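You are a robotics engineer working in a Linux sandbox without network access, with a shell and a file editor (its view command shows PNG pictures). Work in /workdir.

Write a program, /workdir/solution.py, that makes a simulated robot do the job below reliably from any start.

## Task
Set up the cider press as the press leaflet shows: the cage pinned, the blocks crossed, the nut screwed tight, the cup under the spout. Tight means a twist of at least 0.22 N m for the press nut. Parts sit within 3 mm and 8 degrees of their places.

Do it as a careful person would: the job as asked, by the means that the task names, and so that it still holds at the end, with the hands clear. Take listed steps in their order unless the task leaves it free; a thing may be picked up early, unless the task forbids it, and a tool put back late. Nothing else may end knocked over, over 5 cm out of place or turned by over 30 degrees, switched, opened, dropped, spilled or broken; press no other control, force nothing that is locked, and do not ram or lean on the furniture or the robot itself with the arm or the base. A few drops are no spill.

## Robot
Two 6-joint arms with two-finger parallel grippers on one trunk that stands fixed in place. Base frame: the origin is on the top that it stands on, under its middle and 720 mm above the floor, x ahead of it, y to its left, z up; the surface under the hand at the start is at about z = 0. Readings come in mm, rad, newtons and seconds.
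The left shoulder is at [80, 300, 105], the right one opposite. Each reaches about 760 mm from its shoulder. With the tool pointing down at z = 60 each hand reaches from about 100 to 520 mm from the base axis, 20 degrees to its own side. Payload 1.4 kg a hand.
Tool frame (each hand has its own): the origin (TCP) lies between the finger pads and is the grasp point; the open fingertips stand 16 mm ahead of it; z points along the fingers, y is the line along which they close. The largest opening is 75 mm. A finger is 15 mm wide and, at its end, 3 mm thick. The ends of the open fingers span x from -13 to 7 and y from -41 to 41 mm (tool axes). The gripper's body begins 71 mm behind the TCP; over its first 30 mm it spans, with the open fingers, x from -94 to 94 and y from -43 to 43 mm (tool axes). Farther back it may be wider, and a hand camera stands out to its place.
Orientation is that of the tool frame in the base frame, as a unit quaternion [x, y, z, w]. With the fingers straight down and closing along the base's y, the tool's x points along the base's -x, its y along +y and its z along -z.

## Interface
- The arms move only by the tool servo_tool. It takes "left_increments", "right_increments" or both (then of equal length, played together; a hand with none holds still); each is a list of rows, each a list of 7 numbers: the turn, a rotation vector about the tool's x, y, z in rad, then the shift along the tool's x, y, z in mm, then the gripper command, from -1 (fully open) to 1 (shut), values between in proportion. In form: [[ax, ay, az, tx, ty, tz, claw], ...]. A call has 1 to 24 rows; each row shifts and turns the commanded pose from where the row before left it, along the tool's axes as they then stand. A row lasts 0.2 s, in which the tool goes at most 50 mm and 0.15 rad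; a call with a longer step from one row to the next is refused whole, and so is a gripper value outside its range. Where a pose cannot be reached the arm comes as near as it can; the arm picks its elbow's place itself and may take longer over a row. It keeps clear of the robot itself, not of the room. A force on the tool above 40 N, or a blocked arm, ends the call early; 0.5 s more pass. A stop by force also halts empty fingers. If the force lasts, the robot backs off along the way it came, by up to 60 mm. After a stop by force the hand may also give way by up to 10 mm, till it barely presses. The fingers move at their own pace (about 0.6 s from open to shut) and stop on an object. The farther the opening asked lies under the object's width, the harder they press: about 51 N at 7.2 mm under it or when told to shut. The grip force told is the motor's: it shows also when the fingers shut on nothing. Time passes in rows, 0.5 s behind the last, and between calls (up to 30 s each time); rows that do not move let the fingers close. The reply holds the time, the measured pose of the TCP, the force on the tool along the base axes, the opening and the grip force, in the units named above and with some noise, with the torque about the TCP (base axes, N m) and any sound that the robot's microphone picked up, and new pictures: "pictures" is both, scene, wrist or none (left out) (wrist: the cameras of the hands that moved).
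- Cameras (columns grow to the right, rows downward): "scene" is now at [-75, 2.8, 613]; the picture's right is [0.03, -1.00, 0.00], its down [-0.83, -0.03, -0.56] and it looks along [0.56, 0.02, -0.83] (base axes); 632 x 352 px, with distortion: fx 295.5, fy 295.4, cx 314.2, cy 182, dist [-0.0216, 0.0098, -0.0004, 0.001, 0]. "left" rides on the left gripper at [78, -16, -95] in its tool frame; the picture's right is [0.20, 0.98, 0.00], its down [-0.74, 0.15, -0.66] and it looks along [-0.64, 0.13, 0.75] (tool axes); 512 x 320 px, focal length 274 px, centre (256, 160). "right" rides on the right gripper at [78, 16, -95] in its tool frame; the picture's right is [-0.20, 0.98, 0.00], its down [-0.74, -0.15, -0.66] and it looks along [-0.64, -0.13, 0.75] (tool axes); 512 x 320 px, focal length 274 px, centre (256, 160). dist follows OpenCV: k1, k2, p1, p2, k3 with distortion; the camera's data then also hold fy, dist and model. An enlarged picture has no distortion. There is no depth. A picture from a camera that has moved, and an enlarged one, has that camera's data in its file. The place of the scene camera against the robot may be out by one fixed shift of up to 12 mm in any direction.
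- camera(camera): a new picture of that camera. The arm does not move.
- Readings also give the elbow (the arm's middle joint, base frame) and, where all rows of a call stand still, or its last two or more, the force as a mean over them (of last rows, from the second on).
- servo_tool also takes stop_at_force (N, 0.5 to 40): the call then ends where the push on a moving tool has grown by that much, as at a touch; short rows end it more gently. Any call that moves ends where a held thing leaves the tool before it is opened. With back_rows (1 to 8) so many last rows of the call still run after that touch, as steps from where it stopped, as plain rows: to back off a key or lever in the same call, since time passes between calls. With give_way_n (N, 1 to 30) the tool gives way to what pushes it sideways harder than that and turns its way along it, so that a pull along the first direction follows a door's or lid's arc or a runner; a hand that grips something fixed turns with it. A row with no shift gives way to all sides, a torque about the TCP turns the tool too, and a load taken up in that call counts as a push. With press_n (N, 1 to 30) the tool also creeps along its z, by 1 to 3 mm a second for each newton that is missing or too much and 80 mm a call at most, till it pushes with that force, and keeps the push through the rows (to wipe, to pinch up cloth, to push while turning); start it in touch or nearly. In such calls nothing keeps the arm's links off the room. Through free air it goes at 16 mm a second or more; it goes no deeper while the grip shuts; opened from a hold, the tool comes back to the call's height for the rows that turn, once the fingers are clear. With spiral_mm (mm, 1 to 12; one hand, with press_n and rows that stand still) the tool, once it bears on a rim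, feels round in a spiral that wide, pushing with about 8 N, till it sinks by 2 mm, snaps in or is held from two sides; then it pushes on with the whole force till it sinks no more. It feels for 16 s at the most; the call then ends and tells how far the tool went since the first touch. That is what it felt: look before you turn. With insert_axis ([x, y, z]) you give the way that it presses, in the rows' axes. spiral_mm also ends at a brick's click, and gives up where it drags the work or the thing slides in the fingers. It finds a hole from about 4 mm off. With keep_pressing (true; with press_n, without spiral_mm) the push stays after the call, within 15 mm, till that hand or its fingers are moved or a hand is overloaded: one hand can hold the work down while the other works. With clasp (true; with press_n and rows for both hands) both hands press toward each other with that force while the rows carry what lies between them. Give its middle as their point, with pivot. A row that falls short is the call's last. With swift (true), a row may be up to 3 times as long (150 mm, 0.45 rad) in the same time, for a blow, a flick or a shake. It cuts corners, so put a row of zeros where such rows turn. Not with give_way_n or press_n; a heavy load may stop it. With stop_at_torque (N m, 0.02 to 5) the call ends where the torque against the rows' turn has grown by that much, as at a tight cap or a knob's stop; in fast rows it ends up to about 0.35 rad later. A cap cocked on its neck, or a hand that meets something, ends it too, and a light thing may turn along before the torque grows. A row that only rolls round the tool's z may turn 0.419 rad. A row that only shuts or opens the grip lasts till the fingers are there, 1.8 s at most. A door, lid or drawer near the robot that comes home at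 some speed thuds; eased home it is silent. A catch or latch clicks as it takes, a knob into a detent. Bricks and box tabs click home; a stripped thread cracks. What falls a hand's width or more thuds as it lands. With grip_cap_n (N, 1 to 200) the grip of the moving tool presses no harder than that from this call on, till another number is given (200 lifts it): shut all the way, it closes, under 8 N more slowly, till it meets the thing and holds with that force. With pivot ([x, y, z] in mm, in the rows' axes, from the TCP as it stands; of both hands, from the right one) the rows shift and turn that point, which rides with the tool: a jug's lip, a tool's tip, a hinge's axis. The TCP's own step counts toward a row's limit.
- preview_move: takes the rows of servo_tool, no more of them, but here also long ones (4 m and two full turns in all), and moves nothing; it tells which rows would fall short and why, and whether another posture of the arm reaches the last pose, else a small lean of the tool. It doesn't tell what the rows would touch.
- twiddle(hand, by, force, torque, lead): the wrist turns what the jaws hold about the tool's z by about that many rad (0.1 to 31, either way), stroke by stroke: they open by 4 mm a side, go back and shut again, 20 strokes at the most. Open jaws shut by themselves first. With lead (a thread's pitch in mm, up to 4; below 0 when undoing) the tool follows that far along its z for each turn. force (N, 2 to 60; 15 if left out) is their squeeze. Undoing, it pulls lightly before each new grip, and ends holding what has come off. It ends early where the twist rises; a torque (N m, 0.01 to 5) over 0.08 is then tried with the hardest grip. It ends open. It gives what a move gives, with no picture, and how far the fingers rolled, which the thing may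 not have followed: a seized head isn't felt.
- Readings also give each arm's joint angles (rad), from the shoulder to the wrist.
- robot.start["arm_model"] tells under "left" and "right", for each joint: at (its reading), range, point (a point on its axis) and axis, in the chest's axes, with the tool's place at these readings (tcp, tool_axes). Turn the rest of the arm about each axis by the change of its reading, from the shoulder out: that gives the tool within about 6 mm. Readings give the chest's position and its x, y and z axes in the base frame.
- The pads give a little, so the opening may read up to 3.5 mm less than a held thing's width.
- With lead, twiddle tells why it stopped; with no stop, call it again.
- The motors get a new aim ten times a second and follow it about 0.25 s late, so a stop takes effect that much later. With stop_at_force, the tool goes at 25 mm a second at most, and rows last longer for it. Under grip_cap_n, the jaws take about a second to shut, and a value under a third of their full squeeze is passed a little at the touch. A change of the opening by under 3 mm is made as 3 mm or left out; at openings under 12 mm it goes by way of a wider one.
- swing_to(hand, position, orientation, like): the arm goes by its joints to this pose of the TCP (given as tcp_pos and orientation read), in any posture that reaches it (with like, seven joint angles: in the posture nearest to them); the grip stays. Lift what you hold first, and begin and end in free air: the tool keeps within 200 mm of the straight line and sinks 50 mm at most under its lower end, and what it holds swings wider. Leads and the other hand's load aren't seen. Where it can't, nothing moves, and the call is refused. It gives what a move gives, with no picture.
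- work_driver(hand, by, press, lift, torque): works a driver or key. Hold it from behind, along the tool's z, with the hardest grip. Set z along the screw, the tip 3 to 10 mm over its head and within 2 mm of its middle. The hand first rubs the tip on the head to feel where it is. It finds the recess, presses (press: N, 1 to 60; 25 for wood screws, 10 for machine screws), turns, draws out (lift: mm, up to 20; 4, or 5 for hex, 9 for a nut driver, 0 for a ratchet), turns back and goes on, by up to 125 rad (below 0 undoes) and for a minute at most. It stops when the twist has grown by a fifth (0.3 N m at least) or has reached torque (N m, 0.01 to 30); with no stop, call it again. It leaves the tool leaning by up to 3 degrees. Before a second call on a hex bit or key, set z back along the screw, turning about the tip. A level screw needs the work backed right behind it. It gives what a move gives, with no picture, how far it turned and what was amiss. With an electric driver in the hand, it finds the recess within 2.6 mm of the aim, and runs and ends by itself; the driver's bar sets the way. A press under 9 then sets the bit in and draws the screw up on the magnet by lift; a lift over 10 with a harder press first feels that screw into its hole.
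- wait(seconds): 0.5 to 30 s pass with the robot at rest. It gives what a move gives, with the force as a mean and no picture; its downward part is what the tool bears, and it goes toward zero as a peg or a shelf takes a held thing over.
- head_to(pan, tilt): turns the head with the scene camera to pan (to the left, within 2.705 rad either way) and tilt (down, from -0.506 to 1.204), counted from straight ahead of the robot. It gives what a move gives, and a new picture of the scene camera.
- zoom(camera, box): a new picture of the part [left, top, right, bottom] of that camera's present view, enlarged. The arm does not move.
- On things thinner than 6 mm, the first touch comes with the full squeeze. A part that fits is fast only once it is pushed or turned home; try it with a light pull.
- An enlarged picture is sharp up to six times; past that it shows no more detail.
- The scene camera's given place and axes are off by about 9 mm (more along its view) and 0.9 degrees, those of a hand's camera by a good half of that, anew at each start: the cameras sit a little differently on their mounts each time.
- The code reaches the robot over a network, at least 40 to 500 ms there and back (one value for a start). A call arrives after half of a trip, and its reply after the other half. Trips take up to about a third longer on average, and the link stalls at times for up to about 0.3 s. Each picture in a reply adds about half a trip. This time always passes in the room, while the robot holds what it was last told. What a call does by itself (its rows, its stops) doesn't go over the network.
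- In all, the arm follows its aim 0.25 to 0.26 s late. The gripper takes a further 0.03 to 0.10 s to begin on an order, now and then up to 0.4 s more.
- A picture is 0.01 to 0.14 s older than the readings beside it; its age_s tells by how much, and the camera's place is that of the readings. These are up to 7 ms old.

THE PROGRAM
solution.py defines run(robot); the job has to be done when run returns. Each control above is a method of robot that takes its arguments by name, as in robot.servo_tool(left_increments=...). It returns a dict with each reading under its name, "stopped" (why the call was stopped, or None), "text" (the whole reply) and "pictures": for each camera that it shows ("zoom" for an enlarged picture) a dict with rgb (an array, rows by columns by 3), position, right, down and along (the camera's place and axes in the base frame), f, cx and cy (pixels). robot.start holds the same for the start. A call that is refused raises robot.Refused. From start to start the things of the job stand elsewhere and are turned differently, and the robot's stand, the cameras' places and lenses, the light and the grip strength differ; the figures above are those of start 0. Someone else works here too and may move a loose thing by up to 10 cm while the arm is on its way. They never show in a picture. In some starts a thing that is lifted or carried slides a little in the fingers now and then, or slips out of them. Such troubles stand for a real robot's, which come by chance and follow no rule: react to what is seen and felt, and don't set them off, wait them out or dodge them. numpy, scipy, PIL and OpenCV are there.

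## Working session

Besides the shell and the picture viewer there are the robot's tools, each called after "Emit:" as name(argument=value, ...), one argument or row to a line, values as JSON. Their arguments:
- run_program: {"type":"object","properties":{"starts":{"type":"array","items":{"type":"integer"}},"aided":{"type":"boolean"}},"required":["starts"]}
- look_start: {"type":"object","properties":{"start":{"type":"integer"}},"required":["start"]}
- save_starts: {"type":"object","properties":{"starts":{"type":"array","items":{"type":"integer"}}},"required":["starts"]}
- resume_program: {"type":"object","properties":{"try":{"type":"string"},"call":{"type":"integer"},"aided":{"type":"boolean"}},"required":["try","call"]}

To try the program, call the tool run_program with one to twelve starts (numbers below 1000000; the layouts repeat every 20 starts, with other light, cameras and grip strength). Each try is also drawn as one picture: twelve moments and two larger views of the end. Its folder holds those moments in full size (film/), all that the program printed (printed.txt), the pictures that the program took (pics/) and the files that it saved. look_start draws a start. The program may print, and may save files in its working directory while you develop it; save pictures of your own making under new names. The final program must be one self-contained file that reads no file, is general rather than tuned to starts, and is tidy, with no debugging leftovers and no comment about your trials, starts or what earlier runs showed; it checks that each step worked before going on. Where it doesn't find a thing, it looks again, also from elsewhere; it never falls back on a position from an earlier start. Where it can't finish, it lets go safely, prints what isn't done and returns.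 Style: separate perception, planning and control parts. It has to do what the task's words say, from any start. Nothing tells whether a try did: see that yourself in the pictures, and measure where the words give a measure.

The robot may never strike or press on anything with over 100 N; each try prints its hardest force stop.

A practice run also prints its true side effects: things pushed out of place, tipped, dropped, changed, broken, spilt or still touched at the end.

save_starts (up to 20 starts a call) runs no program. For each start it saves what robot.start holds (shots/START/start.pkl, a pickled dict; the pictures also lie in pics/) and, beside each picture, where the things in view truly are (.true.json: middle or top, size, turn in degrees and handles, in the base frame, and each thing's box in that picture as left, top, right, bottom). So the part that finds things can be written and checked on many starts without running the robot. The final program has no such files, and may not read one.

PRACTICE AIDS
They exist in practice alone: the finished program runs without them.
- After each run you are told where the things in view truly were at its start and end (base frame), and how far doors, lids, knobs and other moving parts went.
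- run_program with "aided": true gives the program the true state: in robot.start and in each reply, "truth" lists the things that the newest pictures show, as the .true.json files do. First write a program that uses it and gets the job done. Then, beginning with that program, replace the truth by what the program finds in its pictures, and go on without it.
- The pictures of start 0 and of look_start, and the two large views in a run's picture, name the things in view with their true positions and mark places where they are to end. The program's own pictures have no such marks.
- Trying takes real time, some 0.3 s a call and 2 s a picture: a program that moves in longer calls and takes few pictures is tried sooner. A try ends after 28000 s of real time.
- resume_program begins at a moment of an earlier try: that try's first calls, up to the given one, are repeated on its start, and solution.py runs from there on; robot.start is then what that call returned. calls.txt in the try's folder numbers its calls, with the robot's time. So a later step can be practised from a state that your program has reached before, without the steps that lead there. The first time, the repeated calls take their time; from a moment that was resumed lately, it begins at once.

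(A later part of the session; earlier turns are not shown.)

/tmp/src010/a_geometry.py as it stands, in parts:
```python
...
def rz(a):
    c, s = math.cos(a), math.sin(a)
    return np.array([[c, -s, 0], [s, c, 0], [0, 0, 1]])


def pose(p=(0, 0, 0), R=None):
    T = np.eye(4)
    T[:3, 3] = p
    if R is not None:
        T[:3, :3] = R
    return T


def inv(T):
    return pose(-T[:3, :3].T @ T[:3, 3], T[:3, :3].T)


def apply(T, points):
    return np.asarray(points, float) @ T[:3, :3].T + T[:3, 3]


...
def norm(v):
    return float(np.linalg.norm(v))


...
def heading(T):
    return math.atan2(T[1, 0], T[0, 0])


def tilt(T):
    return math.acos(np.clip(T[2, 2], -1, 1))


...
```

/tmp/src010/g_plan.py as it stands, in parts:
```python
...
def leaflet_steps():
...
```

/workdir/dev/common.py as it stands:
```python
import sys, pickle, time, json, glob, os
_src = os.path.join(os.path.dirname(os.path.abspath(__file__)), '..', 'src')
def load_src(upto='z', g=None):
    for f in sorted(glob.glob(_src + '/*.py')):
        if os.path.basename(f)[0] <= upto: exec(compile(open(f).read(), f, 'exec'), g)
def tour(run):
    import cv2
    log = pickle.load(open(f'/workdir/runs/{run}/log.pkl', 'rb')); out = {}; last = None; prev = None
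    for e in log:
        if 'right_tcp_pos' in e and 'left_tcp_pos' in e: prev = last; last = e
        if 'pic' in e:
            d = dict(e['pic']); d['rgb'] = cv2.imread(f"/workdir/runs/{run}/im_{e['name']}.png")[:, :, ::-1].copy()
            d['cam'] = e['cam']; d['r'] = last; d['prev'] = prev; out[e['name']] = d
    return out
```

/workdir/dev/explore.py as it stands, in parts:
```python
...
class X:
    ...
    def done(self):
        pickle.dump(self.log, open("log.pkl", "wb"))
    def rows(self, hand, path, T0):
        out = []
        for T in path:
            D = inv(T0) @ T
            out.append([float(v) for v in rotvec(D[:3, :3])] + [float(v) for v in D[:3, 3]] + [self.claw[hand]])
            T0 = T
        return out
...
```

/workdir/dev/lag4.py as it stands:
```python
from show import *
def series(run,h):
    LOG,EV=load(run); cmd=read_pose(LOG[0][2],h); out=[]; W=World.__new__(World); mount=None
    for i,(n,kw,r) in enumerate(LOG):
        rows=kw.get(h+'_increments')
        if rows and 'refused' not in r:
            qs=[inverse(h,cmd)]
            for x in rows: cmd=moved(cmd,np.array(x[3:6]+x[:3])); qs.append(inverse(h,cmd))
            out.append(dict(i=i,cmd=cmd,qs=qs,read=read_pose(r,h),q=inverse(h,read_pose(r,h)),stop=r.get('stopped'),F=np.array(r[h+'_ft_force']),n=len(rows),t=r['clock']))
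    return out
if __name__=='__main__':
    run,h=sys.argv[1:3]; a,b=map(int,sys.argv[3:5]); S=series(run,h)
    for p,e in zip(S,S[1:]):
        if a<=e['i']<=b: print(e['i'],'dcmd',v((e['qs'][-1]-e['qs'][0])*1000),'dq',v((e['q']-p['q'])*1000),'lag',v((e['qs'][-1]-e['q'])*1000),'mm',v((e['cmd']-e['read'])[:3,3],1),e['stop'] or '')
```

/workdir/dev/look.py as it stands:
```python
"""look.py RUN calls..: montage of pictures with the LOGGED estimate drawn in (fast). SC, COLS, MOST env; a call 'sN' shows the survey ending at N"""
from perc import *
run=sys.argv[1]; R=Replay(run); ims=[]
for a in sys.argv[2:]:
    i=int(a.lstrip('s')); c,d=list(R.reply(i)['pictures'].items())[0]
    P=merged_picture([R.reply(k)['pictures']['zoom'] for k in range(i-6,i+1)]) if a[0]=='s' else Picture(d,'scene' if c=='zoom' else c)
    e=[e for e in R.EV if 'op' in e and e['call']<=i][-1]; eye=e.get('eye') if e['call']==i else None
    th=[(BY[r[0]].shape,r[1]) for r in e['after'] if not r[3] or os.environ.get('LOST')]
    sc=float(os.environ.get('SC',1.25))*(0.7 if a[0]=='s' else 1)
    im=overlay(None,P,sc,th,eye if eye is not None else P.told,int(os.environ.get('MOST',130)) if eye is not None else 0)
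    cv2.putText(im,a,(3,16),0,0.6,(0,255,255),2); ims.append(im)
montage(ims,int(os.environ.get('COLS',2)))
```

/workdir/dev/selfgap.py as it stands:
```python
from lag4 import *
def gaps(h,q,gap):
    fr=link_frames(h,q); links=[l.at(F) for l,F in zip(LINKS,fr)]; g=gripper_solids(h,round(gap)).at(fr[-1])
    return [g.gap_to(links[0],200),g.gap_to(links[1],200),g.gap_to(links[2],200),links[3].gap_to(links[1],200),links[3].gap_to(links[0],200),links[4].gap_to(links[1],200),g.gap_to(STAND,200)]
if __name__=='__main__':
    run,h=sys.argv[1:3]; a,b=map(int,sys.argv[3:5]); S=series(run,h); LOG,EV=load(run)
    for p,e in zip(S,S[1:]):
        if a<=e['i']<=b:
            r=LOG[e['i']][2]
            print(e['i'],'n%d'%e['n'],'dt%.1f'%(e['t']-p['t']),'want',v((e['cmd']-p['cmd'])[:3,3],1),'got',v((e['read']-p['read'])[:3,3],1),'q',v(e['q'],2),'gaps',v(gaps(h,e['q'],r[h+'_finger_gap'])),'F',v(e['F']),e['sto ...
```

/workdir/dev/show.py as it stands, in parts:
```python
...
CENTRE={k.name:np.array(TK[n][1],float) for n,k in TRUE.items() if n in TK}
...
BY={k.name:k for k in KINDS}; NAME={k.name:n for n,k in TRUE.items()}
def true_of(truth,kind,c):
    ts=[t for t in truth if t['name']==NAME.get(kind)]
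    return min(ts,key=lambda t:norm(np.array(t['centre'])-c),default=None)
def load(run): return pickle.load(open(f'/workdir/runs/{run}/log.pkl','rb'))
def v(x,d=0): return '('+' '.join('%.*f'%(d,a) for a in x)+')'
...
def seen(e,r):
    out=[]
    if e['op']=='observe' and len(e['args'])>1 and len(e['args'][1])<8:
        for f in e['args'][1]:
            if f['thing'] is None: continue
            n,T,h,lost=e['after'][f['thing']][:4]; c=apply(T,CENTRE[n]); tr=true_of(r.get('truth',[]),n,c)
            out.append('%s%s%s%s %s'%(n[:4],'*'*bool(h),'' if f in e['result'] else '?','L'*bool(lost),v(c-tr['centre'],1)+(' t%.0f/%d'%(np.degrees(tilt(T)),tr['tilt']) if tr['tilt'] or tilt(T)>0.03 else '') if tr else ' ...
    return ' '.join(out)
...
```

```bash
cd /workdir; export OMP_NUM_THREADS=1; python3 dev/show.py 010_start23 | cut -c1-520; python3 dev/show.py 010_start28 | cut -c1-420 | tail -12
```

```text
 0>begin  21>make_room  21>take plate right 3.4 via 29>lower 
50>do low-eyed cage half 50>take low-eyed half left 1.8 62>lower 
101>do high-eyed cage half 101>take high-eyed half left 2.5 via 113>lower  127>take high-eyed half right 0.6 139>lower 
173>do far locking pin 173>take pin right 0.2 182>lower 
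202>do locking pin by spout 202>take pin right 0.3 213>lower 
235>do far lid 235>take lid right 2.9 244>lower 
265>do near lid 265>take lid right 2.2 via 273>lower  287>take lid right 0.5 295>lower 
318>do left lower block 318>take block right 2.2 327>lower 
367>do right lower block 367>take block right 3.7 via 376>lower  392>take block right 1.6 400>lower 
429>do right lower block 429>adjust right lower block block 429>take block right 2.7 437>lower 
452>do far upper block 452>take block right 1.8 464>lower 
487>do near upper block 487>take block right 3.3 via 497>lower  513>take block left 1.2 523>lower 
547>do near lid 547>take block left 1.1 557>set_down block 557>lower  576>take block left 1.4 587>set_down block 587>lower  600>take block right 2.8 611>set_down block 611>lower  627>take block right 2.0 635>set_down block 635>lower  655>adjust near lid lid 655>take lid right 0.3 663>lower  686!lower lid does not go into its place 686>recover  687>set_down lid 687>lower  689!lower arm was stopped on its way 689>recover  690>set_down lid 690>lower 
708>do near lid 708>take lid right 0.6 716>lower  768!lower lid does not go into its place 768>recover  769>set_down lid 769>lower 
799>do near lid 799>take lid right 0.7 808>lower 
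867>do left lower block 867>take block right 1.5 881>lower 
902>do right lower block 902>take block right 2.9 913>lower 
947>do far upper block 947>take block left 1.7
342>do right lower block 342>take block right 3.3 350>lower 
372>do far upper block 372>take block right 1.3 380>lower 
401>do near upper block 401>take block right 1.7 411>lower 
440>do thrust plate 440>take plate right 0.8 450>lower 
475>do washer 475>look_again washer 475>look_for washer 485>take washer left 4.7 via 489!take there is no room for fingers at washer 489>recover 
498>do washer 498>look_again washer 498>look_for washer 507>drag washer left 510!drag washer is not where it was 510>recover 
519>do washer 519>look_again washer 519>look_for washer 526!do no washer is found within reach 526>recover 
533>do washer 533>look_again washer 533>look_for washer 540!do no washer is found within reach 540>recover 
547>do washer 547>look_again washer 547>look_for washer 554!do no washer is found within reach 554>recover 
561>do thrust plate 561>take plate right 0.8 570>lower 
592>do washer 592>look_again washer 592>look_for washer 600!do no washer is found within reach 600>recover 
607>do washer 607>look_again washer 607>look_for washer 614!do no washer is found within reach 614>recover  621>leave 
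```

```bash
cd /workdir; export OMP_NUM_THREADS=1; cat > dev/track.py <<'E'
"""track.py RUN kind a b [x y]: the estimate of fitted things of a kind (nearest x y in the press frame) against the press, and the truth, where it changes"""
from show import *
LOG,EV=load(sys.argv[1]); kind=sys.argv[2]; a,b=map(int,sys.argv[3:5]); at=np.array(list(map(float,sys.argv[5:7])) or [0,0]); last=None; press=None; tr=None
for e in EV:
    if e['tag']!='op' or e['call']>b: continue
    truth=LOG[e['call']][2].get('truth',[])
    for t in truth:
        if t['name']=='cider press': press=pose(np.array(t['centre'])*[1,1,0],rz(np.radians(t['yaw']+90)))@pose([12,0,0])
    P=[x[1] for x in e['after'] if x[0]=='press']
    if not P or e['call']<a: continue
    c=[(inv(P[0])@x[1],x) for x in e['after'] if x[0]==kind and not x[2]]
    if not c: continue
    T,x=min(c,key=lambda c:norm(apply(c[0],CENTRE[kind])[:2]-at)); p=apply(T,CENTRE[kind]); t=true_of(truth,kind,apply(press,p))
    if t and norm(np.array(t['centre'])-apply(press,p))<25: tr=(apply(inv(press),t['centre']),t['yaw'],t['tilt'])
    state=np.array([*p,np.degrees(heading(T)),np.degrees(tilt(T)),10*x[3]])
    if last is None or abs(state-last)[[0,1,2,4,5] if BY[kind].folds==0 else slice(None)].max()>float(os.environ.get('D',0.5)):
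        print(e['call'],e['op'][:4],LOG[e['call']][1].get('camera','')[:1],v(p,1),'%.1f t%.1f'%tuple(state[3:5]),'L'*x[3],'true',tr and (v(tr[0],0),tr[1],tr[2]),'press',v(P[0][:3,3],1),'%.1f'%np.degrees(heading(P[0]))); last=state
E
python3 dev/track.py 010_start23 lid 310 700 -30 0 | tr -d "',"; echo; python3 dev/track.py 010_start33 pin 160 480 87 0| tr -d "',"; echo; python3 dev/track.py 010_start28 plate 465 600| tr -d "',"
```

```text
313 obse r (30.7 0.2 125.2) -89.8 t0.5  true ((31 0 124) -90.0 0) press (296.8 -160.5 0.1) -0.7
314 deta s (-31.5 -0.2 125.5) 89.9 t0.3  true ((-31 -1 124) 90.0 0) press (296.8 -160.5 0.1) -0.7
317 obse r (-31.7 -0.5 125.1) 90.8 t1.1  true ((-31 -1 124) 90.0 0) press (296.8 -160.4 0.1) -0.7
366 obse r (-31.7 -1.2 125.0) 90.8 t0.9  true ((-31 -3 124) 92.0 0) press (296.8 -160.5 0.1) -0.7
407 obse r (-31.1 -2.3 124.7) 90.8 t0.9  true ((-31 -3 124) 92.0 0) press (296.8 -160.4 0.2) -0.7
421 obse s (-31.7 -2.6 124.7) 91.2 t0.5  true ((-31 -3 124) 92.0 0) press (296.7 -160.5 0.2) -0.7
431 obse r (-32.0 -2.6 125.0) 91.7 t0.9  true ((-31 -3 124) 92.0 0) press (296.8 -160.4 0.1) -0.7
542 obse s (-31.8 -3.2 124.9) 92.0 t0.7  true ((-31 -3 124) 92.0 0) press (297.0 -160.1 0.1) -0.7
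611 obse r (-32.0 -3.0 125.0) 92.0 t1.2  true ((-31 -3 124) 92.0 0) press (297.0 -160.2 0.2) -0.7
661 atta  (31.5 -0.3 125.0) -89.5 t0.0  true ((32 0 124) -89.0 0) press (297.1 -160.4 0.1) -0.7
671 obse s (31.2 0.0 125.4) -89.4 t0.6  true ((32 0 124) -88.0 0) press (297.1 -160.4 0.1) -0.7

160 obse r (-17.7 317.1 45.0) -2.6 t1.2  true ((-18 315 45) -94.0 0) press (293.2 -150.3 0.4) 1.3
163 deta  (86.7 -0.0 119.2) 14.8 t0.4  true ((85 0 120) -151.0 0) press (293.2 -150.3 0.4) 1.3
167 obse s (86.6 -0.4 118.8) 14.6 t1.0  true ((85 0 120) -151.0 1) press (293.2 -150.2 0.4) 1.3
454 obse r (86.0 -0.3 118.7) 14.7 t1.1  true ((84 -1 120) -151.0 1) press (294.0 -149.5 0.3) 1.4
458 atta  (-88.7 0.2 119.7) 16.0 t0.7  true ((-89 -1 120) -137.0 1) press (294.0 -149.5 0.3) 1.4
474 deta s (84.3 -0.1 119.5) 30.0 t0.2  true ((83 -1 120) -135.0 0) press (293.9 -149.5 0.3) 1.4

470 deta s (-0.6 0.3 170.7) 0.1 t0.3  true ((0 0 170) 90.0 0) press (283.7 -166.7 0.5) -2.9
474 obse r (-0.8 0.3 171.1) 0.1 t1.1  true ((0 0 170) 90.0 0) press (283.7 -166.7 0.5) -2.9
505 surv s (-1.1 0.4 171.6) 0.2 t1.4  true ((0 0 170) 90.0 0) press (283.7 -166.6 0.5) -2.9
547 surv s (-1.6 0.6 172.1) 0.2 t1.4  true ((0 0 170) 90.0 0) press (283.7 -166.6 0.5) -2.9
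565 obse r (-1.2 0.3 171.3) 0.1 t0.9  true ((0 0 170) 90.0 0) press (283.7 -166.6 0.5) -2.9
587 deta s (0.2 0.4 170.9) -0.1 t0.0  true ((1 0 170) 90.0 0) press (283.8 -166.6 0.5) -2.9
591 obse r (-0.3 0.5 171.0) -0.1 t0.8  true ((1 0 170) 90.0 0) press (283.8 -166.6 0.5) -2.9
```

```bash
cd /workdir; export OMP_NUM_THREADS=1; cat > dev/placed.py <<'E'
"""placed.py RUNS..: for each step the estimate and the truth against the nominal place, after letting go and at the end; later true moves"""
from show import *
steps=leaflet_steps(); rows={}
for run in sys.argv[1:]:
    LOG,EV=load(run); press=None; seen={}; hist=[]
    for i,(n,kw,r) in enumerate(LOG):
        for t in r.get('truth',[]):
            if t['name']=='cider press': press=pose(np.array(t['centre'])*[1,1,0],rz(np.radians(t['yaw']+90)))@pose([12,0,0])
        for k,s in enumerate(steps):
            c=apply(s.place,CENTRE[s.kind.name]); t=press is not None and true_of(r.get('truth',[]),s.kind.name,apply(press,c))
            if t and norm(apply(inv(press),t['centre'])-c)<12: seen[k]=apply(inv(press),t['centre'])-c
        hist.append(dict(seen))
    ops=[e for e in EV if e['tag']=='op']; done={}
    def est(k,call):
        e=[e for e in ops if e['call']<=call][-1]; P=[x[1] for x in e['after'] if x[0]=='press'][0]; s=steps[k]; c=apply(s.place,CENTRE[s.kind.name])
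        return min((apply(inv(P)@x[1],CENTRE[x[0]])-c for x in e['after'] if x[0]==s.kind.name),key=norm)
    for e in EV:
        if e['tag']=='<do':
            for k,s in enumerate(steps):
                if s.name==e['label'] and k not in done and k in hist[e['call']]: done[k]=e['call']
    for k,c in done.items():
        moves=[i for i in range(c+1,len(hist)) if k in hist[i] and norm((hist[i][k]-hist[i-1][k])[:2])>0.5 and norm((hist[i][k]-hist[c][k])[:2])>1.5][:2]
        rows.setdefault(k,[]).append((run[-3:].lstrip('rt'),est(k,c),hist[c][k],est(k,len(LOG)),hist[-1][k],moves))
for k in sorted(rows):
    R=rows[k]; D=np.array([r[1]-r[2] for r in R]); E=np.array([r[3]-r[4] for r in R])
    print('%-26s'%steps[k].name[4:],'true mean',v(np.mean([r[2] for r in R],0),1),'est-true',v(D.mean(0),1),'sd',v(D.std(0),1),'end',v(E.mean(0),1),v(E.std(0),1))
    print('     ',' '.join('%s:%s>%s%s'%(r[0],v(r[2][:2],0),v(r[4][:2],0),r[5] or '') for r in R))
E
python3 dev/placed.py 010_start{22,23,27,28,29,33}
```

```text
low-eyed cage half         true mean (-0.3 0.2 0.0) est-true (-0.2 -0.1 -0.3) sd (0.3 0.2 0.2) end (-0.2 -0.2 -0.5) (0.5 0.2 0.4)
      22:(0 1)>(0 1) 23:(0 0)>(-2 -1)[674] 27:(0 0)>(0 0) 28:(-1 0)>(-1 0) 29:(-1 0)>(-1 0) 33:(0 0)>(-2 0)[307]
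high-eyed cage half        true mean (0.0 -0.7 0.0) est-true (-0.2 0.6 -0.4) sd (0.3 0.3 0.2) end (0.3 0.3 -0.6) (0.5 0.2 0.5)
      22:(1 0)>(0 1) 23:(0 -2)>(-2 -3)[672, 673] 27:(1 0)>(0 0) 28:(0 -1)>(0 -1) 29:(-1 0)>(-1 0) 33:(-1 -1)>(-3 -1)[310]
far locking pin            true mean (-1.1 0.2 1.3) est-true (1.1 -0.1 -0.7) sd (0.5 0.4 0.3) end (1.1 -0.4 -1.3) (0.6 0.6 0.4)
      22:(-1 2)>(-1 2) 23:(-1 -1)>(-3 -1)[673, 684] 27:(-1 0)>(-1 0) 28:(-1 0)>(-1 0) 29:(-2 0)>(-2 0) 33:(-2 0)>(-3 -1)[472]
locking pin by the spout   true mean (0.1 0.2 1.3) est-true (-0.7 0.1 -0.1) sd (0.3 0.3 0.2) end (-0.5 -0.1 -0.2) (0.3 0.4 0.2)
      22:(1 1)>(1 1) 23:(1 0)>(-2 -3)[672, 673] 27:(1 0)>(1 0) 28:(-0 -1)>(-0 -1) 29:(-1 1)>(-0 1) 33:(-0 0)>(-2 0)[307, 310]
far lid                    true mean (-0.4 -0.2 0.3) est-true (0.1 0.2 0.7) sd (0.2 0.4 0.2) end (-0.0 -0.0 1.3) (0.4 0.5 0.1)
      22:(-1 -1)>(-1 -0) 23:(-1 -0)>(0 -0)[673] 27:(0 -1)>(0 -0) 28:(-1 1)>(-1 1) 29:(0 -0)>(0 -1) 33:(-1 -0)>(-1 -0)
near lid                   true mean (1.5 -0.5 0.3) est-true (-0.7 0.1 0.8) sd (0.3 0.4 0.3) end (-0.9 0.1 1.7) (0.6 0.3 0.7)
      22:(2 -0)>(2 -0) 23:(1 -1)>(3 -0)[364, 662] 27:(3 -0)>(2 -0) 28:(1 -1)>(1 -1) 29:(2 -0)>(2 -1) 33:(2 -1)>(2 -1)
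left lower block           true mean (0.5 0.2 0.7) est-true (-0.0 0.5 0.4) sd (0.7 0.5 0.3) end (0.3 0.3 0.1) (0.9 0.1 0.2)
      22:(0 0)>(0 0) 23:(0 -1)>(-2 1)[893, 899] 27:(0 0)>(0 0) 28:(0 -1)>(0 -1) 29:(2 2)>(0 0)[354, 358] 33:(1 1)>(1 1)
right lower block          true mean (-0.2 0.7 0.7) est-true (0.1 0.1 0.0) sd (0.9 0.4 0.5) end (-0.2 -0.0 0.3) (0.4 0.4 0.5)
      22:(-1 1)>(-1 1) 23:(-1 3)>(0 0)[435, 440] 27:(-1 1)>(-1 1) 28:(-1 0)>(-1 0) 29:(1 0)>(1 0) 33:(2 -1)>(2 -1)
far upper block            true mean (-0.2 0.2 0.7) est-true (0.0 0.0 0.1) sd (0.3 0.2 0.2) end (-4.9 -5.5 -4.3) (12.1 11.5 7.6)
      22:(1 0)>(1 0) 23:(0 0)>(0 0) 27:(0 0)>(-1 1) 28:(-1 0)>(-1 0) 29:(0 0)>(0 0) 33:(-1 1)>(-1 1)
near upper block           true mean (0.2 0.0 0.7) est-true (0.1 -0.1 0.0) sd (0.3 0.3 0.2) end (5.8 -5.2 -3.8) (12.7 11.7 7.8)
      22:(0 0)>(0 0) 23:(-1 0)>(-2 0) 27:(0 0)>(0 0) 28:(1 0)>(1 0) 29:(0 0)>(1 0) 33:(1 0)>(1 -1)
thrust plate               true mean (0.8 -0.5 0.7) est-true (-1.4 0.7 1.4) sd (0.2 0.2 0.3) end (-0.6 0.4 1.0) (0.4 0.2 0.5)
      27:(1 -1)>(0 0) 28:(0 0)>(1 0) 29:(1 0)>(1 0) 33:(1 -1)>(1 -1)
washer                     true mean (0.7 0.3 0.7) est-true (-0.9 -0.1 0.6) sd (0.2 0.3 0.2) end (-0.9 0.3 0.7) (0.2 0.4 0.1)
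      27:(1 0)>(1 0) 29:(1 0)>(1 0) 33:(0 1)>(0 0)
press nut                  true mean (0.0 0.0 -0.7) est-true (-0.7 0.3 0.9) sd (0.1 0.1 0.2) end (-0.5 0.2 0.6) (0.1 0.1 0.1)
      27:(0 0)>(0 0) 29:(0 0)>(0 0) 33:(0 0)>(0 0)
cup                        true mean (0.8 0.7 0.0) est-true (-0.5 -0.6 0.1) sd (0.2 0.1 0.1) end (-0.8 -0.6 -0.2) (0.2 0.1 0.2)
      27:(0 1)>(0 1) 29:(2 1)>(2 1) 33:(0 0)>(0 0)
```

```bash
cd /workdir; export OMP_NUM_THREADS=1; python3 dev/show.py 010_start27 258 278 | cut -c1-210; python3 dev/show.py 010_start33 280 333 | cut -c1-210 | grep -v "^ [0-9]"; grep -n "def lid_shape" -A16 src/b_shapes.py
```

```text
258 zoom pres (-11.4 -6.6 0.6) low- (-11.1 -6.8 -0.5) high (-11.9 -6.7 -0.5) lid* (-10.9 -6.0 1.5)
259 t310 r n2 d3.0 (260.6 -160.5 180.3) F(-4 -1 -4) g14.4 
260 camera pres (-11.4 -6.6 0.6) low- (-11.3 -6.8 -0.5) high (-12.0 -6.6 -0.5) lid* (-11.3 -5.3 0.9)
261 zoom pres (-11.4 -6.6 0.6) low- (-11.3 -6.8 -0.4) high (-12.0 -6.6 -0.5) lid* (-11.4 -5.4 1.9)
262 t311 r n1 d1.5 (260.4 -159.7 180.0) F(1 -0 -0) g14.4 
263 t314 r n9 d27.6 (259.4 -158.2 151.9) F(-2 1 -1) g14.4 stop_at_f=18.0 
264 camera pres (-11.4 -6.6 0.6) low- (-11.2 -6.9 -0.5) high (-12.0 -6.6 -0.6) lid* (-11.3 -6.1 1.3)
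265 zoom pres (-11.4 -6.6 0.6) low- (-11.2 -6.8 -0.5) high (-12.0 -6.6 -0.5) lid* (-11.3 -6.0 1.3)
266 t315 r n1 d1.5 (259.9 -158.9 152.1) F(0 -0 -1) g14.4 
267 t316 r n1 d1.6 (260.3 -160.2 152.7) F(2 1 1) g14.4 
268 t317 r n2 d6.0 (259.1 -161.4 147.4) F(1 -0 1) g14.4 stop_at_f=18.0 
269 camera pres (-11.4 -6.6 0.6) low- (-11.3 -6.8 -0.5) high (-12.1 -6.7 -0.5) lid* (-12.0 -6.2 1.2) t0/1
270 zoom pres (-11.4 -6.6 0.6) low- (-11.2 -6.8 -0.4) high (-12.0 -6.7 -0.4) lid* (-12.0 -6.1 1.2) t0/1
271 t318 r n1 d1.7 (258.8 -160.8 147.4) F(-0 -0 3) g14.4 
272 t319 r n1 d2.0 (259.6 -160.5 147.2) F(-1 -0 1) g14.4 
273 t319 r n1 d1.2 (259.5 -160.2 147.1) F(-1 0 1) g14.4 
274 t320 r n1 d1.3 (261.8 -160.5 146.9) F(-2 0 3) g14.4 
 274>let_go lid
275 t321 r n1 d0.0 (263.8 -160.3 145.3) F(-1 0 -0) g20.4 
276 t324 r n10 d64.8 (262.8 -159.0 207.7) F(-3 1 -4) g20.4 
277 camera pres (-11.4 -6.7 0.6) low- (-11.4 -6.7 -0.3) high (-12.0 -6.6 -0.4) lid (-12.4 -6.7 1.2)
278 zoom pres (-11.4 -6.7 0.6) low- (-11.4 -6.7 -0.2) high (-12.0 -6.6 -0.3) lid (-12.4 -6.6 1.1) 
 278>do left lower block
 278>take block right 3.0

280 camera pres (2.7 5.3 0.9) low- (1.2 5.5 -0.1) high (3.4 5.9 -0.1) lid* (2.1 4.8 2.5)
281 zoom pres (2.7 5.3 0.9) low- (1.2 5.5 -0.1) high (3.4 5.9 -0.2) lid* (2.0 4.8 2.5)
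282 t338 r n2 d2.4 (255.0 -160.6 168.5) F(1 3 2) g14.7 
283 t341 r n9 d26.9 (255.9 -160.2 148.2) F(-0 -4 0) g14.5 stop_at_f=18.0 
284 camera pres (2.7 5.3 0.9) low- (0.9 5.8 -0.0) high (3.3 5.9 -0.0) lid* (1.7 5.4 2.4) t0/1
285 zoom pres (2.6 5.3 0.9) low- (1.0 5.7 0.1) high (3.4 5.9 0.0) lid* (2.0 5.2 2.5) t1/1
286 t342 r n3 d7.1 (256.0 -160.8 146.3) F(-5 -3 4) g14.5 
287 t345 r n10 d52.6 (239.8 -158.4 183.9) F(1 -2 -2) g14.7 
288 camera pres (2.3 5.1 0.9) low- (1.6 5.5 -0.0) high (2.9 5.6 -0.1) lid* (1.8 4.9 2.6) t3/2
289 zoom pres (2.5 5.1 0.9) low- (1.8 5.5 -0.0) high (3.2 5.7 0.0) lid* (2.2 5.1 2.7) t3/2
290 t347 r n5 d12.4 (238.0 -159.5 195.0) F(0 -1 -2) g14.7 
291 camera pres (2.5 5.1 0.9) low- (1.8 5.4 -0.2) high (3.2 5.7 -0.0) lid* (2.9 4.9 2.1)
292 zoom pres (2.6 5.1 0.9) low- (1.8 5.4 -0.2) high (3.2 5.7 -0.0) lid* (1.9 5.0 2.1)
293 t350 r n9 d30.7 (254.5 -161.0 174.0) F(-1 2 2) g14.7 stop_at_f=18.0 
294 camera pres (2.6 5.1 0.9) low- (1.9 5.3 -0.2) high (3.2 5.7 -0.1) lid* (2.7 4.9 1.9) t0/1
295 zoom pres (2.6 5.2 0.9) low- (1.9 5.4 -0.2) high (3.2 5.8 -0.1) lid* (2.4 5.0 1.9) t0/1
296 t352 r n2 d4.5 (255.6 -160.7 169.3) F(-0 0 0) g14.7 
297 camera pres (2.7 5.1 0.9) low- (1.9 5.4 -0.2) high (3.1 5.8 -0.1) lid* (1.9 5.7 2.3)
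298 zoom pres (2.7 5.2 0.9) low- (1.9 5.4 -0.2) high (3.1 5.8 -0.0) lid* (1.9 5.6 2.4)
299 t355 r n9 d27.9 (255.4 -159.7 140.3) F(-0 1 3) g14.7 stop_at_f=18.0 
300 camera pres (2.7 5.2 0.9) low- (1.7 5.6 -0.1) high (3.1 5.9 0.1) lid* (2.5 6.7 -1.8) t8/1
301 zoom pres (2.7 5.2 0.9) low- (1.7 5.5 -0.1) high (3.0 6.0 0.1) lid*? (2.5 6.7 -1.8) t8/1
302 t358 r n12 d4.7 (251.9 -160.6 143.8) F(0 0 -0) g14.7 
303 camera pres (2.8 5.2 0.9) low- (1.7 5.7 -0.1) high (3.1 6.1 0.1) lid* (3.1 6.2 -1.6) t1/7
304 zoom pres (2.8 5.2 0.9) low- (1.7 5.5 -0.1) high (3.1 6.1 0.1) lid* (8.0 6.9 -2.7) t0/7
305 t360 r n3 d5.2 (249.6 -161.8 144.5) F(-1 3 1) g14.7 
306 t361 r n2 d2.5 (247.9 -161.2 145.5) F(3 0 -0) g14.5 
307 t362 r n2 d1.1 (247.6 -161.3 145.7) F(2 -1 -1) g14.5 
308 camera pres (2.8 5.2 0.9) low- (2.6 5.7 -0.1) high (3.9 7.0 0.2) lid* (4.2 6.0 2.4) t7/7
309 zoom pres (2.8 5.2 0.9) low- (2.3 5.4 -0.2) high (3.4 6.7 0.1) lid* (2.3 5.5 2.4) t6/7 
310 t366 r n12 d50.5 (235.8 -161.7 193.5) F(0 -2 -1) g14.5 
311 camera pres (2.5 4.7 0.9) low- (1.9 5.1 -0.2) high (4.1 6.1 -0.1) lid* (2.6 4.5 2.1) t2/1
312 zoom pres (2.6 5.0 0.9) low- (1.8 5.2 -0.2) high (4.0 6.4 -0.1) lid* (2.6 4.5 2.3) t2/1
313 t368 r n4 d4.2 (237.6 -160.8 196.9) F(1 -0 -1) g14.5 
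314 camera pres (2.7 4.9 0.9) low- (1.8 5.3 -0.2) high (4.0 6.4 -0.1) lid* (2.9 4.8 2.8)
315 zoom pres (2.7 4.9 0.9) low- (1.7 5.1 -0.2) high (3.9 6.2 -0.0) lid* (2.7 4.7 2.9)
316 t371 r n10 d32.5 (255.7 -160.0 172.0) F(-1 1 -0) g14.5 stop_at_f=18.0 
317 camera pres (2.7 4.9 0.9) low- (1.8 5.1 -0.2) high (3.8 6.2 0.1) lid* (2.8 5.0 2.1) t0/1
318 zoom pres (2.8 4.9 0.9) low- (1.7 5.1 -0.2) high (3.7 6.2 0.1) lid* (2.6 5.0 2.1) t0/1
319 t373 r n2 d2.8 (255.5 -161.0 168.8) F(-1 1 -0) g14.5 
320 t373 r n1 d1.0 (254.6 -159.9 168.3) F(1 -0 -2) g14.5 
321 t374 r n2 d1.5 (255.3 -160.1 168.0) F(-0 -0 -2) g14.5 
322 t377 r n8 d26.4 (255.5 -159.9 142.7) F(-0 1 -0) g14.5 stop_at_f=18.0 
323 camera pres (2.8 4.9 0.9) low- (1.7 5.3 -0.2) high (3.8 6.2 0.2) lid* (2.3 4.9 1.8)
324 zoom pres (2.8 4.9 0.9) low- (1.6 5.1 -0.1) high (3.7 6.2 0.2) lid* (2.2 4.9 1.8)
325 t378 r n1 d1.6 (255.4 -160.1 141.4) F(0 -0 1) g14.5 
326 t379 r n2 d5.7 (255.8 -161.0 136.9) F(-0 3 6) g14.5 stop_at_f=18.0 
327 camera pres (2.8 4.9 0.9) low- (1.5 5.3 -0.1) high (3.8 6.3 0.3) lid* (1.6 4.9 2.1)
328 zoom pres (2.8 5.0 0.9) low- (1.5 5.2 -0.1) high (3.6 6.3 0.3) lid* (1.7 5.0 2.1)
329 t381 r n1 d1.5 (256.1 -160.7 136.8) F(-1 -0 0) g14.5 
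330 t382 r n1 d0.0 (256.0 -160.0 136.4) F(0 -0 -0) g30.6 
331 t384 r n11 d62.2 (230.8 -166.0 190.2) F(1 -1 -0) g30.6 
332 camera pres (2.8 5.0 0.9) low- (1.6 5.1 -0.0) high (3.6 6.2 0.3) lid (1.9 4.6 1.9)
333 zoom pres (2.8 5.1 0.9) low- (1.6 5.1 -0.1) high (3.6 6.2 0.3) lid (2.1 4.9 1.7) 

247:def lid_shape():
248-    """The straight side runs along the x axis; the knob stands at y > 0."""
249-    s = Shape()
250-    arc = [(62.46 * math.cos(a), 62.46 * math.sin(a)) for a in np.linspace(0.0152, np.pi - 0.0152, 21)]
251-    notch = [(-7.9, 0.95), (-7.9, 7.9), (7.9, 7.9), (7.9, 0.95)]
252-    s.prism(arc + notch, 0, 11.1, weights=(0.5, 1, 1), solid=False)
253-    for piece in (arc[:10] + notch[3:], arc[11:] + notch[:1], arc[9:12] + notch[1:3]):
254-        s.solid([[x, y, z] for x, y in piece for z in (0, 11.1)])
255-    s.lathe([(20, 11.1, 0), (7.45, 11.1, 0.7), (7.45, 28.6, 1), (6.34, 31, 0.6), (0, 31, 0)], at=(0, KNOB_Y), steps=20)
256-    s.cylinder(7.45, 11.1, 29.2, (0, KNOB_Y))
257-    return s.finish()
258-
259-
260-def block_shape():
261-    s = Shape()
262-    s.box(-44, 44, -11, 11, 0, 22, weights=(0.5, 1, 1), bevel=0.3)
263-    return s.finish()
```

```bash
cd /workdir; export OMP_NUM_THREADS=1; python3 dev/show.py 010_start23 327 367 | cut -c1-150 | sed 's/ stop_at_f=18.0//' | grep -v "^ [0-9]"; COLS=3 SC=0.9 MOST=60 python3 dev/look.py 010_start23 336 337 340 341 361 362
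```

```text
327 camera bloc* (3.7 -9.9 -1.3) t0/1
328 t484 r n21 d400.1 (280.9 -118.3 281.7) F(1 -4 -4) g21.1 
329 t486 r n7 d95.4 (264.5 -113.2 191.0) F(1 3 3) g21.1 
330 camera pres (5.4 -5.2 0.7) bloc* (8.5 -4.6 0.7) t1/1
331 zoom pres (5.4 -5.2 0.7) bloc* (7.5 -4.4 0.7) t1/1
332 t489 r n3 d5.8 (263.0 -110.1 185.2) F(0 1 0) g21.1 
333 camera pres (5.5 -5.2 0.7) bloc* (6.9 -5.0 0.6) t1/1
334 zoom pres (5.4 -5.2 0.7) bloc* (6.8 -5.0 0.6) t0/1
335 t492 r n8 d22.9 (263.6 -123.1 165.9) F(1 2 0) g21.1 
336 camera pres (5.4 -5.2 0.7) bloc* (7.1 -5.3 0.9) t1/1
337 zoom pres (5.4 -5.2 0.7) bloc* (6.7 -5.2 0.9) t1/1
338 t494 r n2 d2.2 (263.4 -124.0 166.5) F(-0 -0 -2) g21.1 
339 t496 r n2 d1.1 (265.2 -123.6 167.7) F(-1 -6 -5) g21.1 
340 t497 r n1 d1.7 (265.3 -123.8 167.7) F(1 -0 -1) g21.1 
341 t498 r n1 d1.6 (263.9 -124.9 168.1) F(1 2 0) g21.1 
342 camera pres (5.4 -5.2 0.7) bloc* (6.3 -5.1 0.7) t0/1
343 zoom pres (5.4 -5.2 0.7) bloc* (6.3 -5.1 0.7) t0/1
344 t500 r n1 d1.4 (263.1 -125.7 166.6) F(3 2 2) g21.1 
345 t501 r n1 d1.6 (263.4 -125.5 166.6) F(0 1 -1) g21.1 
346 t502 r n1 d1.3 (263.5 -124.8 165.9) F(0 -2 -2) g21.1 
347 t503 r n2 d1.2 (264.1 -124.2 167.0) F(0 2 1) g21.1 
348 t506 r n8 d22.9 (263.7 -124.1 144.5) F(0 -0 -0) g21.1 
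349 camera pres (5.4 -5.2 0.7) bloc* (6.0 -4.1 1.1) t0/1
350 zoom pres (5.4 -5.2 0.7) bloc*? (6.0 -4.1 1.1) t0/1
351 t508 r n2 d4.4 (264.7 -123.0 141.4) F(2 4 3) g21.1 
352 camera pres (5.4 -5.2 0.7) bloc* (6.6 -4.7 1.2)
353 zoom pres (5.4 -5.2 0.7) bloc*? (6.5 -4.7 1.2)
354 t510 r n2 d2.5 (265.1 -123.5 141.4) F(-0 -0 0) g21.1 
355 t512 r n2 d2.2 (264.2 -122.9 141.4) F(-1 0 1) g21.1 
356 t513 r n2 d2.2 (264.7 -123.5 141.4) F(0 -0 0) g21.1 
357 t514 r n2 d1.9 (264.9 -124.2 141.3) F(1 1 2) g21.1 
358 camera pres (5.4 -5.2 0.7) bloc* (6.5 -5.2 1.1)
359 zoom pres (5.4 -5.2 0.7) bloc*? (6.5 -5.2 1.1)
360 t516 r n2 d2.1 (264.5 -123.8 141.3) F(0 1 1) g21.1 
361 t518 r n2 d2.2 (264.8 -124.5 141.3) F(0 0 2) g21.1 
362 t518 r n1 d1.9 (264.4 -124.2 141.2) F(0 0 2) g21.1 
363 t520 r n1 d1.8 (264.3 -123.6 141.1) F(1 2 6) g21.1 
364 t521 r n1 d0.0 (260.5 -129.4 137.0) F(-0 0 3) g33.1 
365 t524 r n11 d64.2 (233.5 -127.4 188.0) F(0 -5 -5) g33.1 
366 camera pres (5.4 -5.2 0.7) bloc (6.5 -3.7 0.6)
367 zoom pres (5.4 -5.2 0.7) bloc (6.1 -3.9 0.7) 
Traceback (most recent call last):
  File "/workdir/dev/look.py", line 5, in <module>
    i=int(a.lstrip('s')); c,d=list(R.reply(i)['pictures'].items())[0]
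                              ~~~~~~~~~~~~~~~~~~~~~~~~~~~~~~~~~~~~^^^
IndexError: list index out of range
```

View /workdir/tmp/m.png

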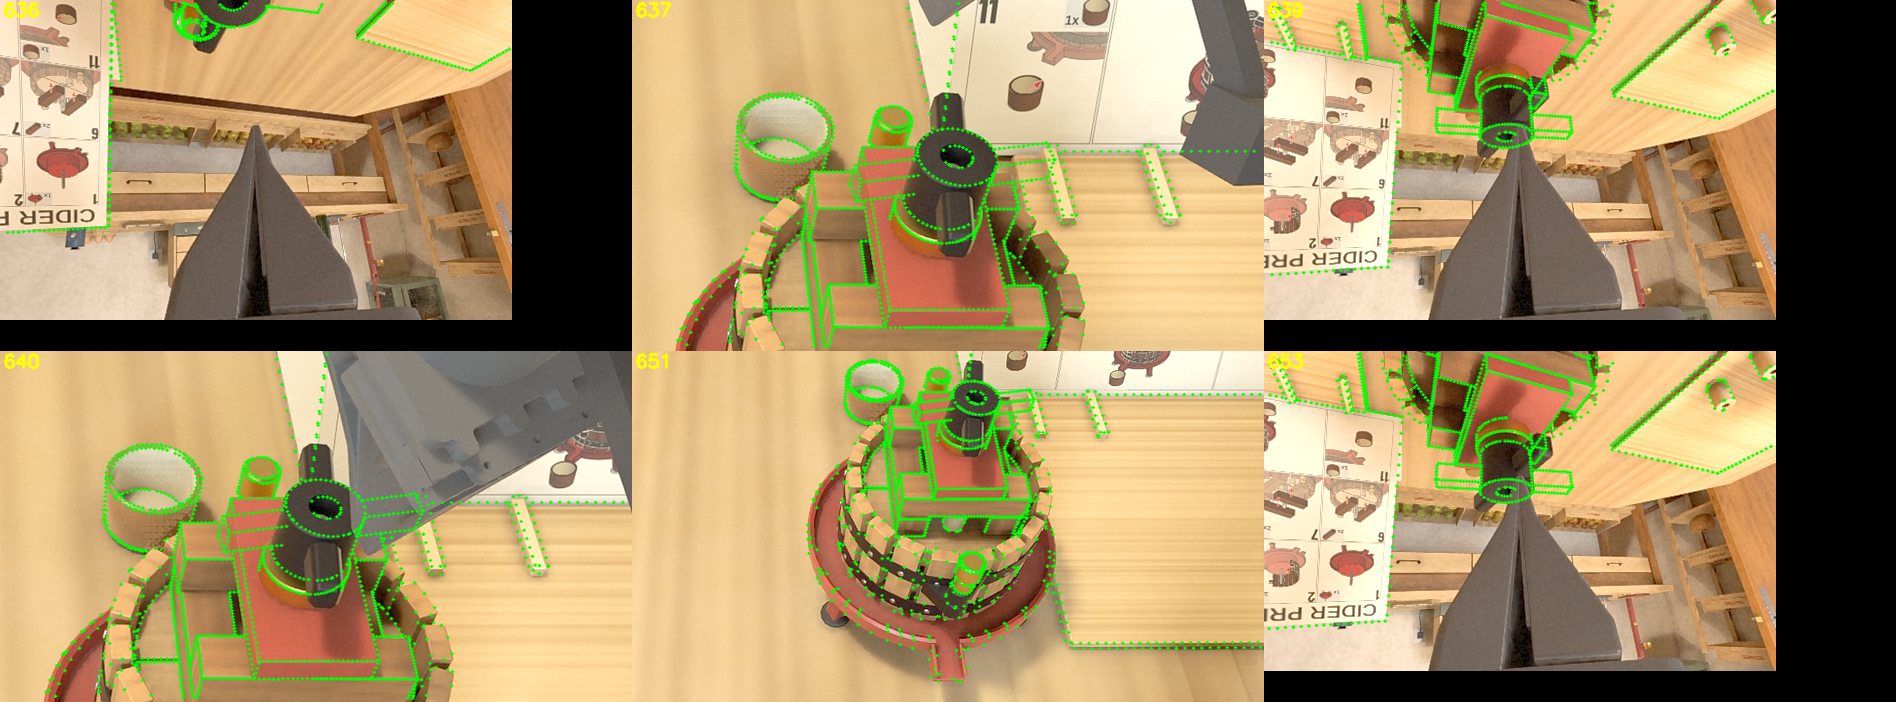

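```bash
cd /workdir; export OMP_NUM_THREADS=1; f(){ python3 dev/show.py $@ | cut -c1-150 | sed 's/ stop_at_f=18.0//' | grep -v "^ [0-9]*[>]" | grep -v "zoom $"; }; f 010_start27 719 729; f 010_start33 842 860; python3 dev/selfgap.py 010_start33 left 846 858 | cut -c1-200; f 010_start28 483 512
```

```text
719 zoom pres (-10.8 -6.4 0.7) nut (-10.3 -6.6 0.7) 
720 t910 r n21 d246.0 (428.6 -13.3 141.4) F(-0 1 1) g71.8 
721 t912 r n4 d44.3 (441.7 12.9 107.1) F(-8 -9 -3) g71.8 
722 camera cup (-8.6 -8.5 -1.7)
723 t914 r n6 d40.0 (445.8 11.3 70.1) F(1 1 0) g71.8 
724 camera cup (-8.5 -8.7 -1.8)
725 t915 r n2 d3.9 (445.1 12.5 65.2) F(-1 -2 0) g71.8 
726 t917 r n7 d22.6 (444.7 15.1 41.3) F(4 5 2) g71.8 
727 t918 r n2 d2.5 (443.7 12.4 37.7) F(2 2 -0) g71.8 
728 t919 r n2 d5.2 (446.1 15.0 44.2) F(9 8 1) g71.8 
 728!take fingers did not get to cup
729 t920 r n6 d40.4 (446.7 11.8 83.8) F(7 8 2) g71.8 

842 t1077 l n21 d492.1 (224.9 -130.3 292.6) F(0 9 -8) g54.3 
843 t1080 l n14 d223.0 (108.7 -164.8 115.2) F(-2 -8 2) g54.3 
844 camera pres (3.3 6.0 0.8) cup* (1.4 1.9 3.0) t1/1
845 zoom pres? (3.3 6.0 0.8) cup*? (1.4 1.9 3.0) t1/1
846 t1082 l n3 d3.0 (109.3 -162.2 108.9) F(-0 2 -1) g54.3 
847 t1083 l n2 d3.4 (109.4 -163.4 112.6) F(1 3 -3) g54.3 
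848 t1087 l n17 d67.0 (108.5 -164.0 50.1) F(0 0 0) g54.3 
849 camera pres (3.3 6.1 0.8) cup* (0.2 1.2 3.1)
850 zoom pres? (3.3 6.1 0.8) cup*? (0.2 1.2 3.1)
851 t1089 l n3 d6.1 (108.5 -163.9 50.0) F(1 -0 0) g54.3 
852 t1092 l n11 d60.8 (108.7 -162.1 101.1) F(1 0 -1) g54.3 
853 camera pres (3.1 5.9 0.8) cup* (-0.4 1.4 3.2) t1/1
854 zoom pres? (3.1 5.9 0.8) cup*? (-0.4 1.4 3.2) t1/1
855 t1093 l n4 d10.1 (109.8 -162.4 112.0) F(-0 3 -4) g54.3 
856 camera pres (3.3 6.0 0.8) cup* (1.1 1.5 3.0)
857 zoom pres? (3.3 6.0 0.8) cup*? (1.1 1.5 3.0)
858 t1098 l n17 d67.5 (107.8 -165.2 53.0) F(-0 -1 0) g54.3 
859 camera pres (3.3 6.1 0.8) cup* (-1.0 1.8 3.2) t1/1
860 zoom pres? (3.3 6.1 0.8) cup*? (-1.0 1.8 3.2) t1/1

846 n3 dt1.7 want (0.9 1.2 -2.6) got (0.6 2.6 -6.3) q (1.62 0.59 1.17 1.15 2.24 1.32) gaps (200 196 19 149 200 144 46) F (-0 2 -1) 
847 n2 dt1.0 want (-0.2 -0.9 3.3) got (0.1 -1.2 3.7) q (1.61 0.59 1.15 1.17 2.23 1.32) gaps (200 193 20 150 200 142 47) F (1 3 -3) 
848 n17 dt4.2 want (-1.1 -1.2 -67.0) got (-0.9 -0.6 -62.5) q (1.61 0.61 1.38 0.92 2.23 1.32) gaps (200 200 9 157 200 173 29) F (0 0 0) 
851 n3 dt1.6 want (-0.4 0.5 -6.0) got (0.0 0.1 -0.1) q (1.61 0.61 1.38 0.92 2.23 1.32) gaps (200 200 9 157 200 173 28) F (1 -0 0) 
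852 n11 dt2.8 want (-0.0 1.3 60.7) got (0.2 1.8 51.1) q (1.61 0.60 1.19 1.13 2.23 1.31) gaps (200 199 18 148 200 147 47) F (1 0 -1) 
855 n4 dt1.8 want (-0.2 -1.2 10.0) got (1.1 -0.3 10.9) q (1.61 0.58 1.17 1.16 2.23 1.31) gaps (200 196 19 149 200 144 46) F (-0 3 -4) 
858 n17 dt4.4 want (-0.3 -2.6 -67.5) got (-2.0 -2.8 -59.0) q (1.62 0.60 1.39 0.91 2.23 1.31) gaps (200 200 9 158 200 174 32) F (-0 -1 0) 
484 t731 l n19 d346.8 (175.6 180.8 83.6) F(-0 1 0) g26.5 
485 camera wash (16.4 -3.7 -1.1) t27/34 
486 t736 l n5 d84.4 (173.6 266.3 83.9) F(2 -2 0) g51.5 
487 camera wash (14.3 -4.7 3.8) t37/34
488 t738 l n15 d33.4 (172.6 267.1 82.9) F(1 -0 1) g51.5 
489 camera wash (14.4 -5.1 3.8) t36/34
 489!take there is no room for fingers at washer
490 t741 l n6 d40.0 (171.0 267.0 121.6) F(-1 0 -2) g51.5 
491 t745 l n16 d333.5 (354.3 312.7 391.9) F(-1 1 -2) g51.5 
506 t758 l n20 d322.4 (182.7 149.9 117.6) F(1 0 2) g51.5 
507 camera wash (13.6 -5.9 1.6) t36/34
508 t763 l n10 d133.3 (169.6 268.7 50.8) F(1 2 1) g0.0 
509 camera wash?L (64.6 -30.9 10.5) t36/0
510 zoom wash?L (64.6 -30.9 10.6) t36/0
 510!drag washer is not where it was
511 t766 l n6 d39.9 (168.2 269.0 87.6) F(-1 0 -2) g0.0 
512 t769 l n13 d366.0 (355.1 309.2 392.2) F(1 -2 1) g0.0 
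```

```bash
cd /workdir; cat dev/selfgap.py; grep -n "STAND\|LINKS\|def arm_solids\|def gripper_solids\|def stand\|PALMS" src/*.py | head -20; sed -n '/^def stand/,/^STAND/p' src/b_shapes.py; sed -n '/^def link_s/,/^def arm_solids/p' src/b_shapes.py | head -60
```

```text
from lag4 import *
def gaps(h,q,gap):
    fr=link_frames(h,q); links=[l.at(F) for l,F in zip(LINKS,fr)]; g=gripper_solids(h,round(gap)).at(fr[-1])
    return [g.gap_to(links[0],200),g.gap_to(links[1],200),g.gap_to(links[2],200),links[3].gap_to(links[1],200),links[3].gap_to(links[0],200),links[4].gap_to(links[1],200),g.gap_to(STAND,200)]
if __name__=='__main__':
    run,h=sys.argv[1:3]; a,b=map(int,sys.argv[3:5]); S=series(run,h); LOG,EV=load(run)
    for p,e in zip(S,S[1:]):
        if a<=e['i']<=b:
            r=LOG[e['i']][2]
            print(e['i'],'n%d'%e['n'],'dt%.1f'%(e['t']-p['t']),'want',v((e['cmd']-p['cmd'])[:3,3],1),'got',v((e['read']-p['read'])[:3,3],1),'q',v(e['q'],2),'gaps',v(gaps(h,e['q'],r[h+'_finger_gap'])),'F',v(e['F']),e['stop'] or '')
src/b_shapes.py:369:def stand_solids():
src/b_shapes.py:382:PALMS = {hand: palm_solids(hand) for hand in SIDE}
src/b_shapes.py:383:LINKS = link_solids()
src/b_shapes.py:384:STAND = stand_solids()
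src/b_shapes.py:392:def gripper_solids(hand, gap):
src/b_shapes.py:393:    return Solids.joined([fingers_shape(gap).solids, PALMS[hand]])
src/b_shapes.py:396:def arm_solids(hand, q):
src/b_shapes.py:397:    return Solids.joined([link.at(F) for link, F in zip(LINKS, link_frames(hand, q))])
src/f_watch.py:81:        return [(Solids.joined([self.world.solids(t) for t in things if t is not thing and not t.lost] + [STAND]), -0.3)]
src/f_watch.py:198:        taken = Solids.joined([STAND] + [world.solids(thing) for thing in world.of_kind(PRESS, LEAFLET)]).top_under(spots) > 0
src/g_plan.py:22:    return Solids.joined([s.finish().solids, STAND])
src/g_plan.py:115:    links = [link.at(F) for link, F in zip(LINKS, frames)]
src/g_plan.py:288:        others = Solids.joined([STAND] + [world.solids(t) for t in world.things if t is not thing and t.kind not in BOARDS])
src/g_plan.py:342:        others = Solids.joined([STAND] + [world.solids(t) for t in world.things if t is not thing and t.kind not in BOARDS])
src/g_plan.py:425:        blockers, found = Solids.joined(others + [STAND]), []
def stand_solids():
    """The feet of both arms and the column of the head."""
    s = Shape()
    for y in (300, -300):
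        s.brick((22, 98), (y - 101, y + 101), (0, 5), slack=2)
        s.brick((22, 98), (y - 40, y + 40), (0, 60), slack=4)
    s.cylinder(50, 0, 20, slack=5)
    s.solid([[x + dx, y, z] for x, z in ((0, 0), (-110, 480)) for dx in (-45, 35) for y in (-40, 40)], slack=10)
    return s.finish().solids


PIN_HOLDERS = ((-94.5, -109.5), (-39.5, -109.5))
FINGERS = {side: finger_shape(side) for side in (1, -1)}
PALMS = {hand: palm_solids(hand) for hand in SIDE}
LINKS = link_solids()
STAND = stand_solids()
def link_solids():
    """The solids that ride with each of the first five joints, in that joint's frame."""
    links = [Shape() for _ in range(5)]
    links[0].brick((-38, 55), (-42, 42), (-60, 36), slack=5)
    links[1].brick((-26, 26), (-30, 30), (30, 200), slack=8)
    links[1].brick((-36, 36), (-46, 46), (185, 300), slack=8)
    links[2].brick((-88, 20), (-36, 36), (-30, 75), slack=8)
    links[2].brick((-84, -36), (-26, 26), (75, 210), slack=8)
    links[2].brick((-92, -28), (-38, 38), (200, 277), slack=8)
    links[3].brick((-85, 34), (-38, 38), (0, 104), slack=6)
    links[4].brick((-42, 42), (-33, 33), (-32, 30), slack=6)
    return [s.finish().solids for s in links]


def stand_solids():
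    """The feet of both arms and the column of the head."""
    s = Shape()
    for y in (300, -300):
        s.brick((22, 98), (y - 101, y + 101), (0, 5), slack=2)
        s.brick((22, 98), (y - 40, y + 40), (0, 60), slack=4)
    s.cylinder(50, 0, 20, slack=5)
    s.solid([[x + dx, y, z] for x, z in ((0, 0), (-110, 480)) for dx in (-45, 35) for y in (-40, 40)], slack=10)
    return s.finish().solids


PIN_HOLDERS = ((-94.5, -109.5), (-39.5, -109.5))
FINGERS = {side: finger_shape(side) for side in (1, -1)}
PALMS = {hand: palm_solids(hand) for hand in SIDE}
LINKS = link_solids()
STAND = stand_solids()


def fingers_shape(gap):
    return Group([(FINGERS[side], pose([0, side * gap / 2, 0])) for side in (1, -1)])


@functools.lru_cache(64)
def gripper_solids(hand, gap):
    return Solids.joined([fingers_shape(gap).solids, PALMS[hand]])


def arm_solids(hand, q):
```

```bash
cd /workdir; export OMP_NUM_THREADS=1; COLS=3 SC=1 MOST=60 python3 dev/look.py 010_start28 485 487 489 507 509 510; python3 - <<'E'
import pickle
LOG,EV=pickle.load(open('runs/010_start28/log.pkl','rb')); last=None
for i,(n,kw,r) in enumerate(LOG):
    for t in r.get('truth',[]):
        if t['name']=='thrust washer' and t['centre']!=last: print(i,r.get('clock'),t['centre'],t['tilt']); last=t['centre']
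E
```

```text
0 0.0 [180.0, 272.0, 14.0] 34
508 762.6 [129.0, 297.0, 5.0] 0
```

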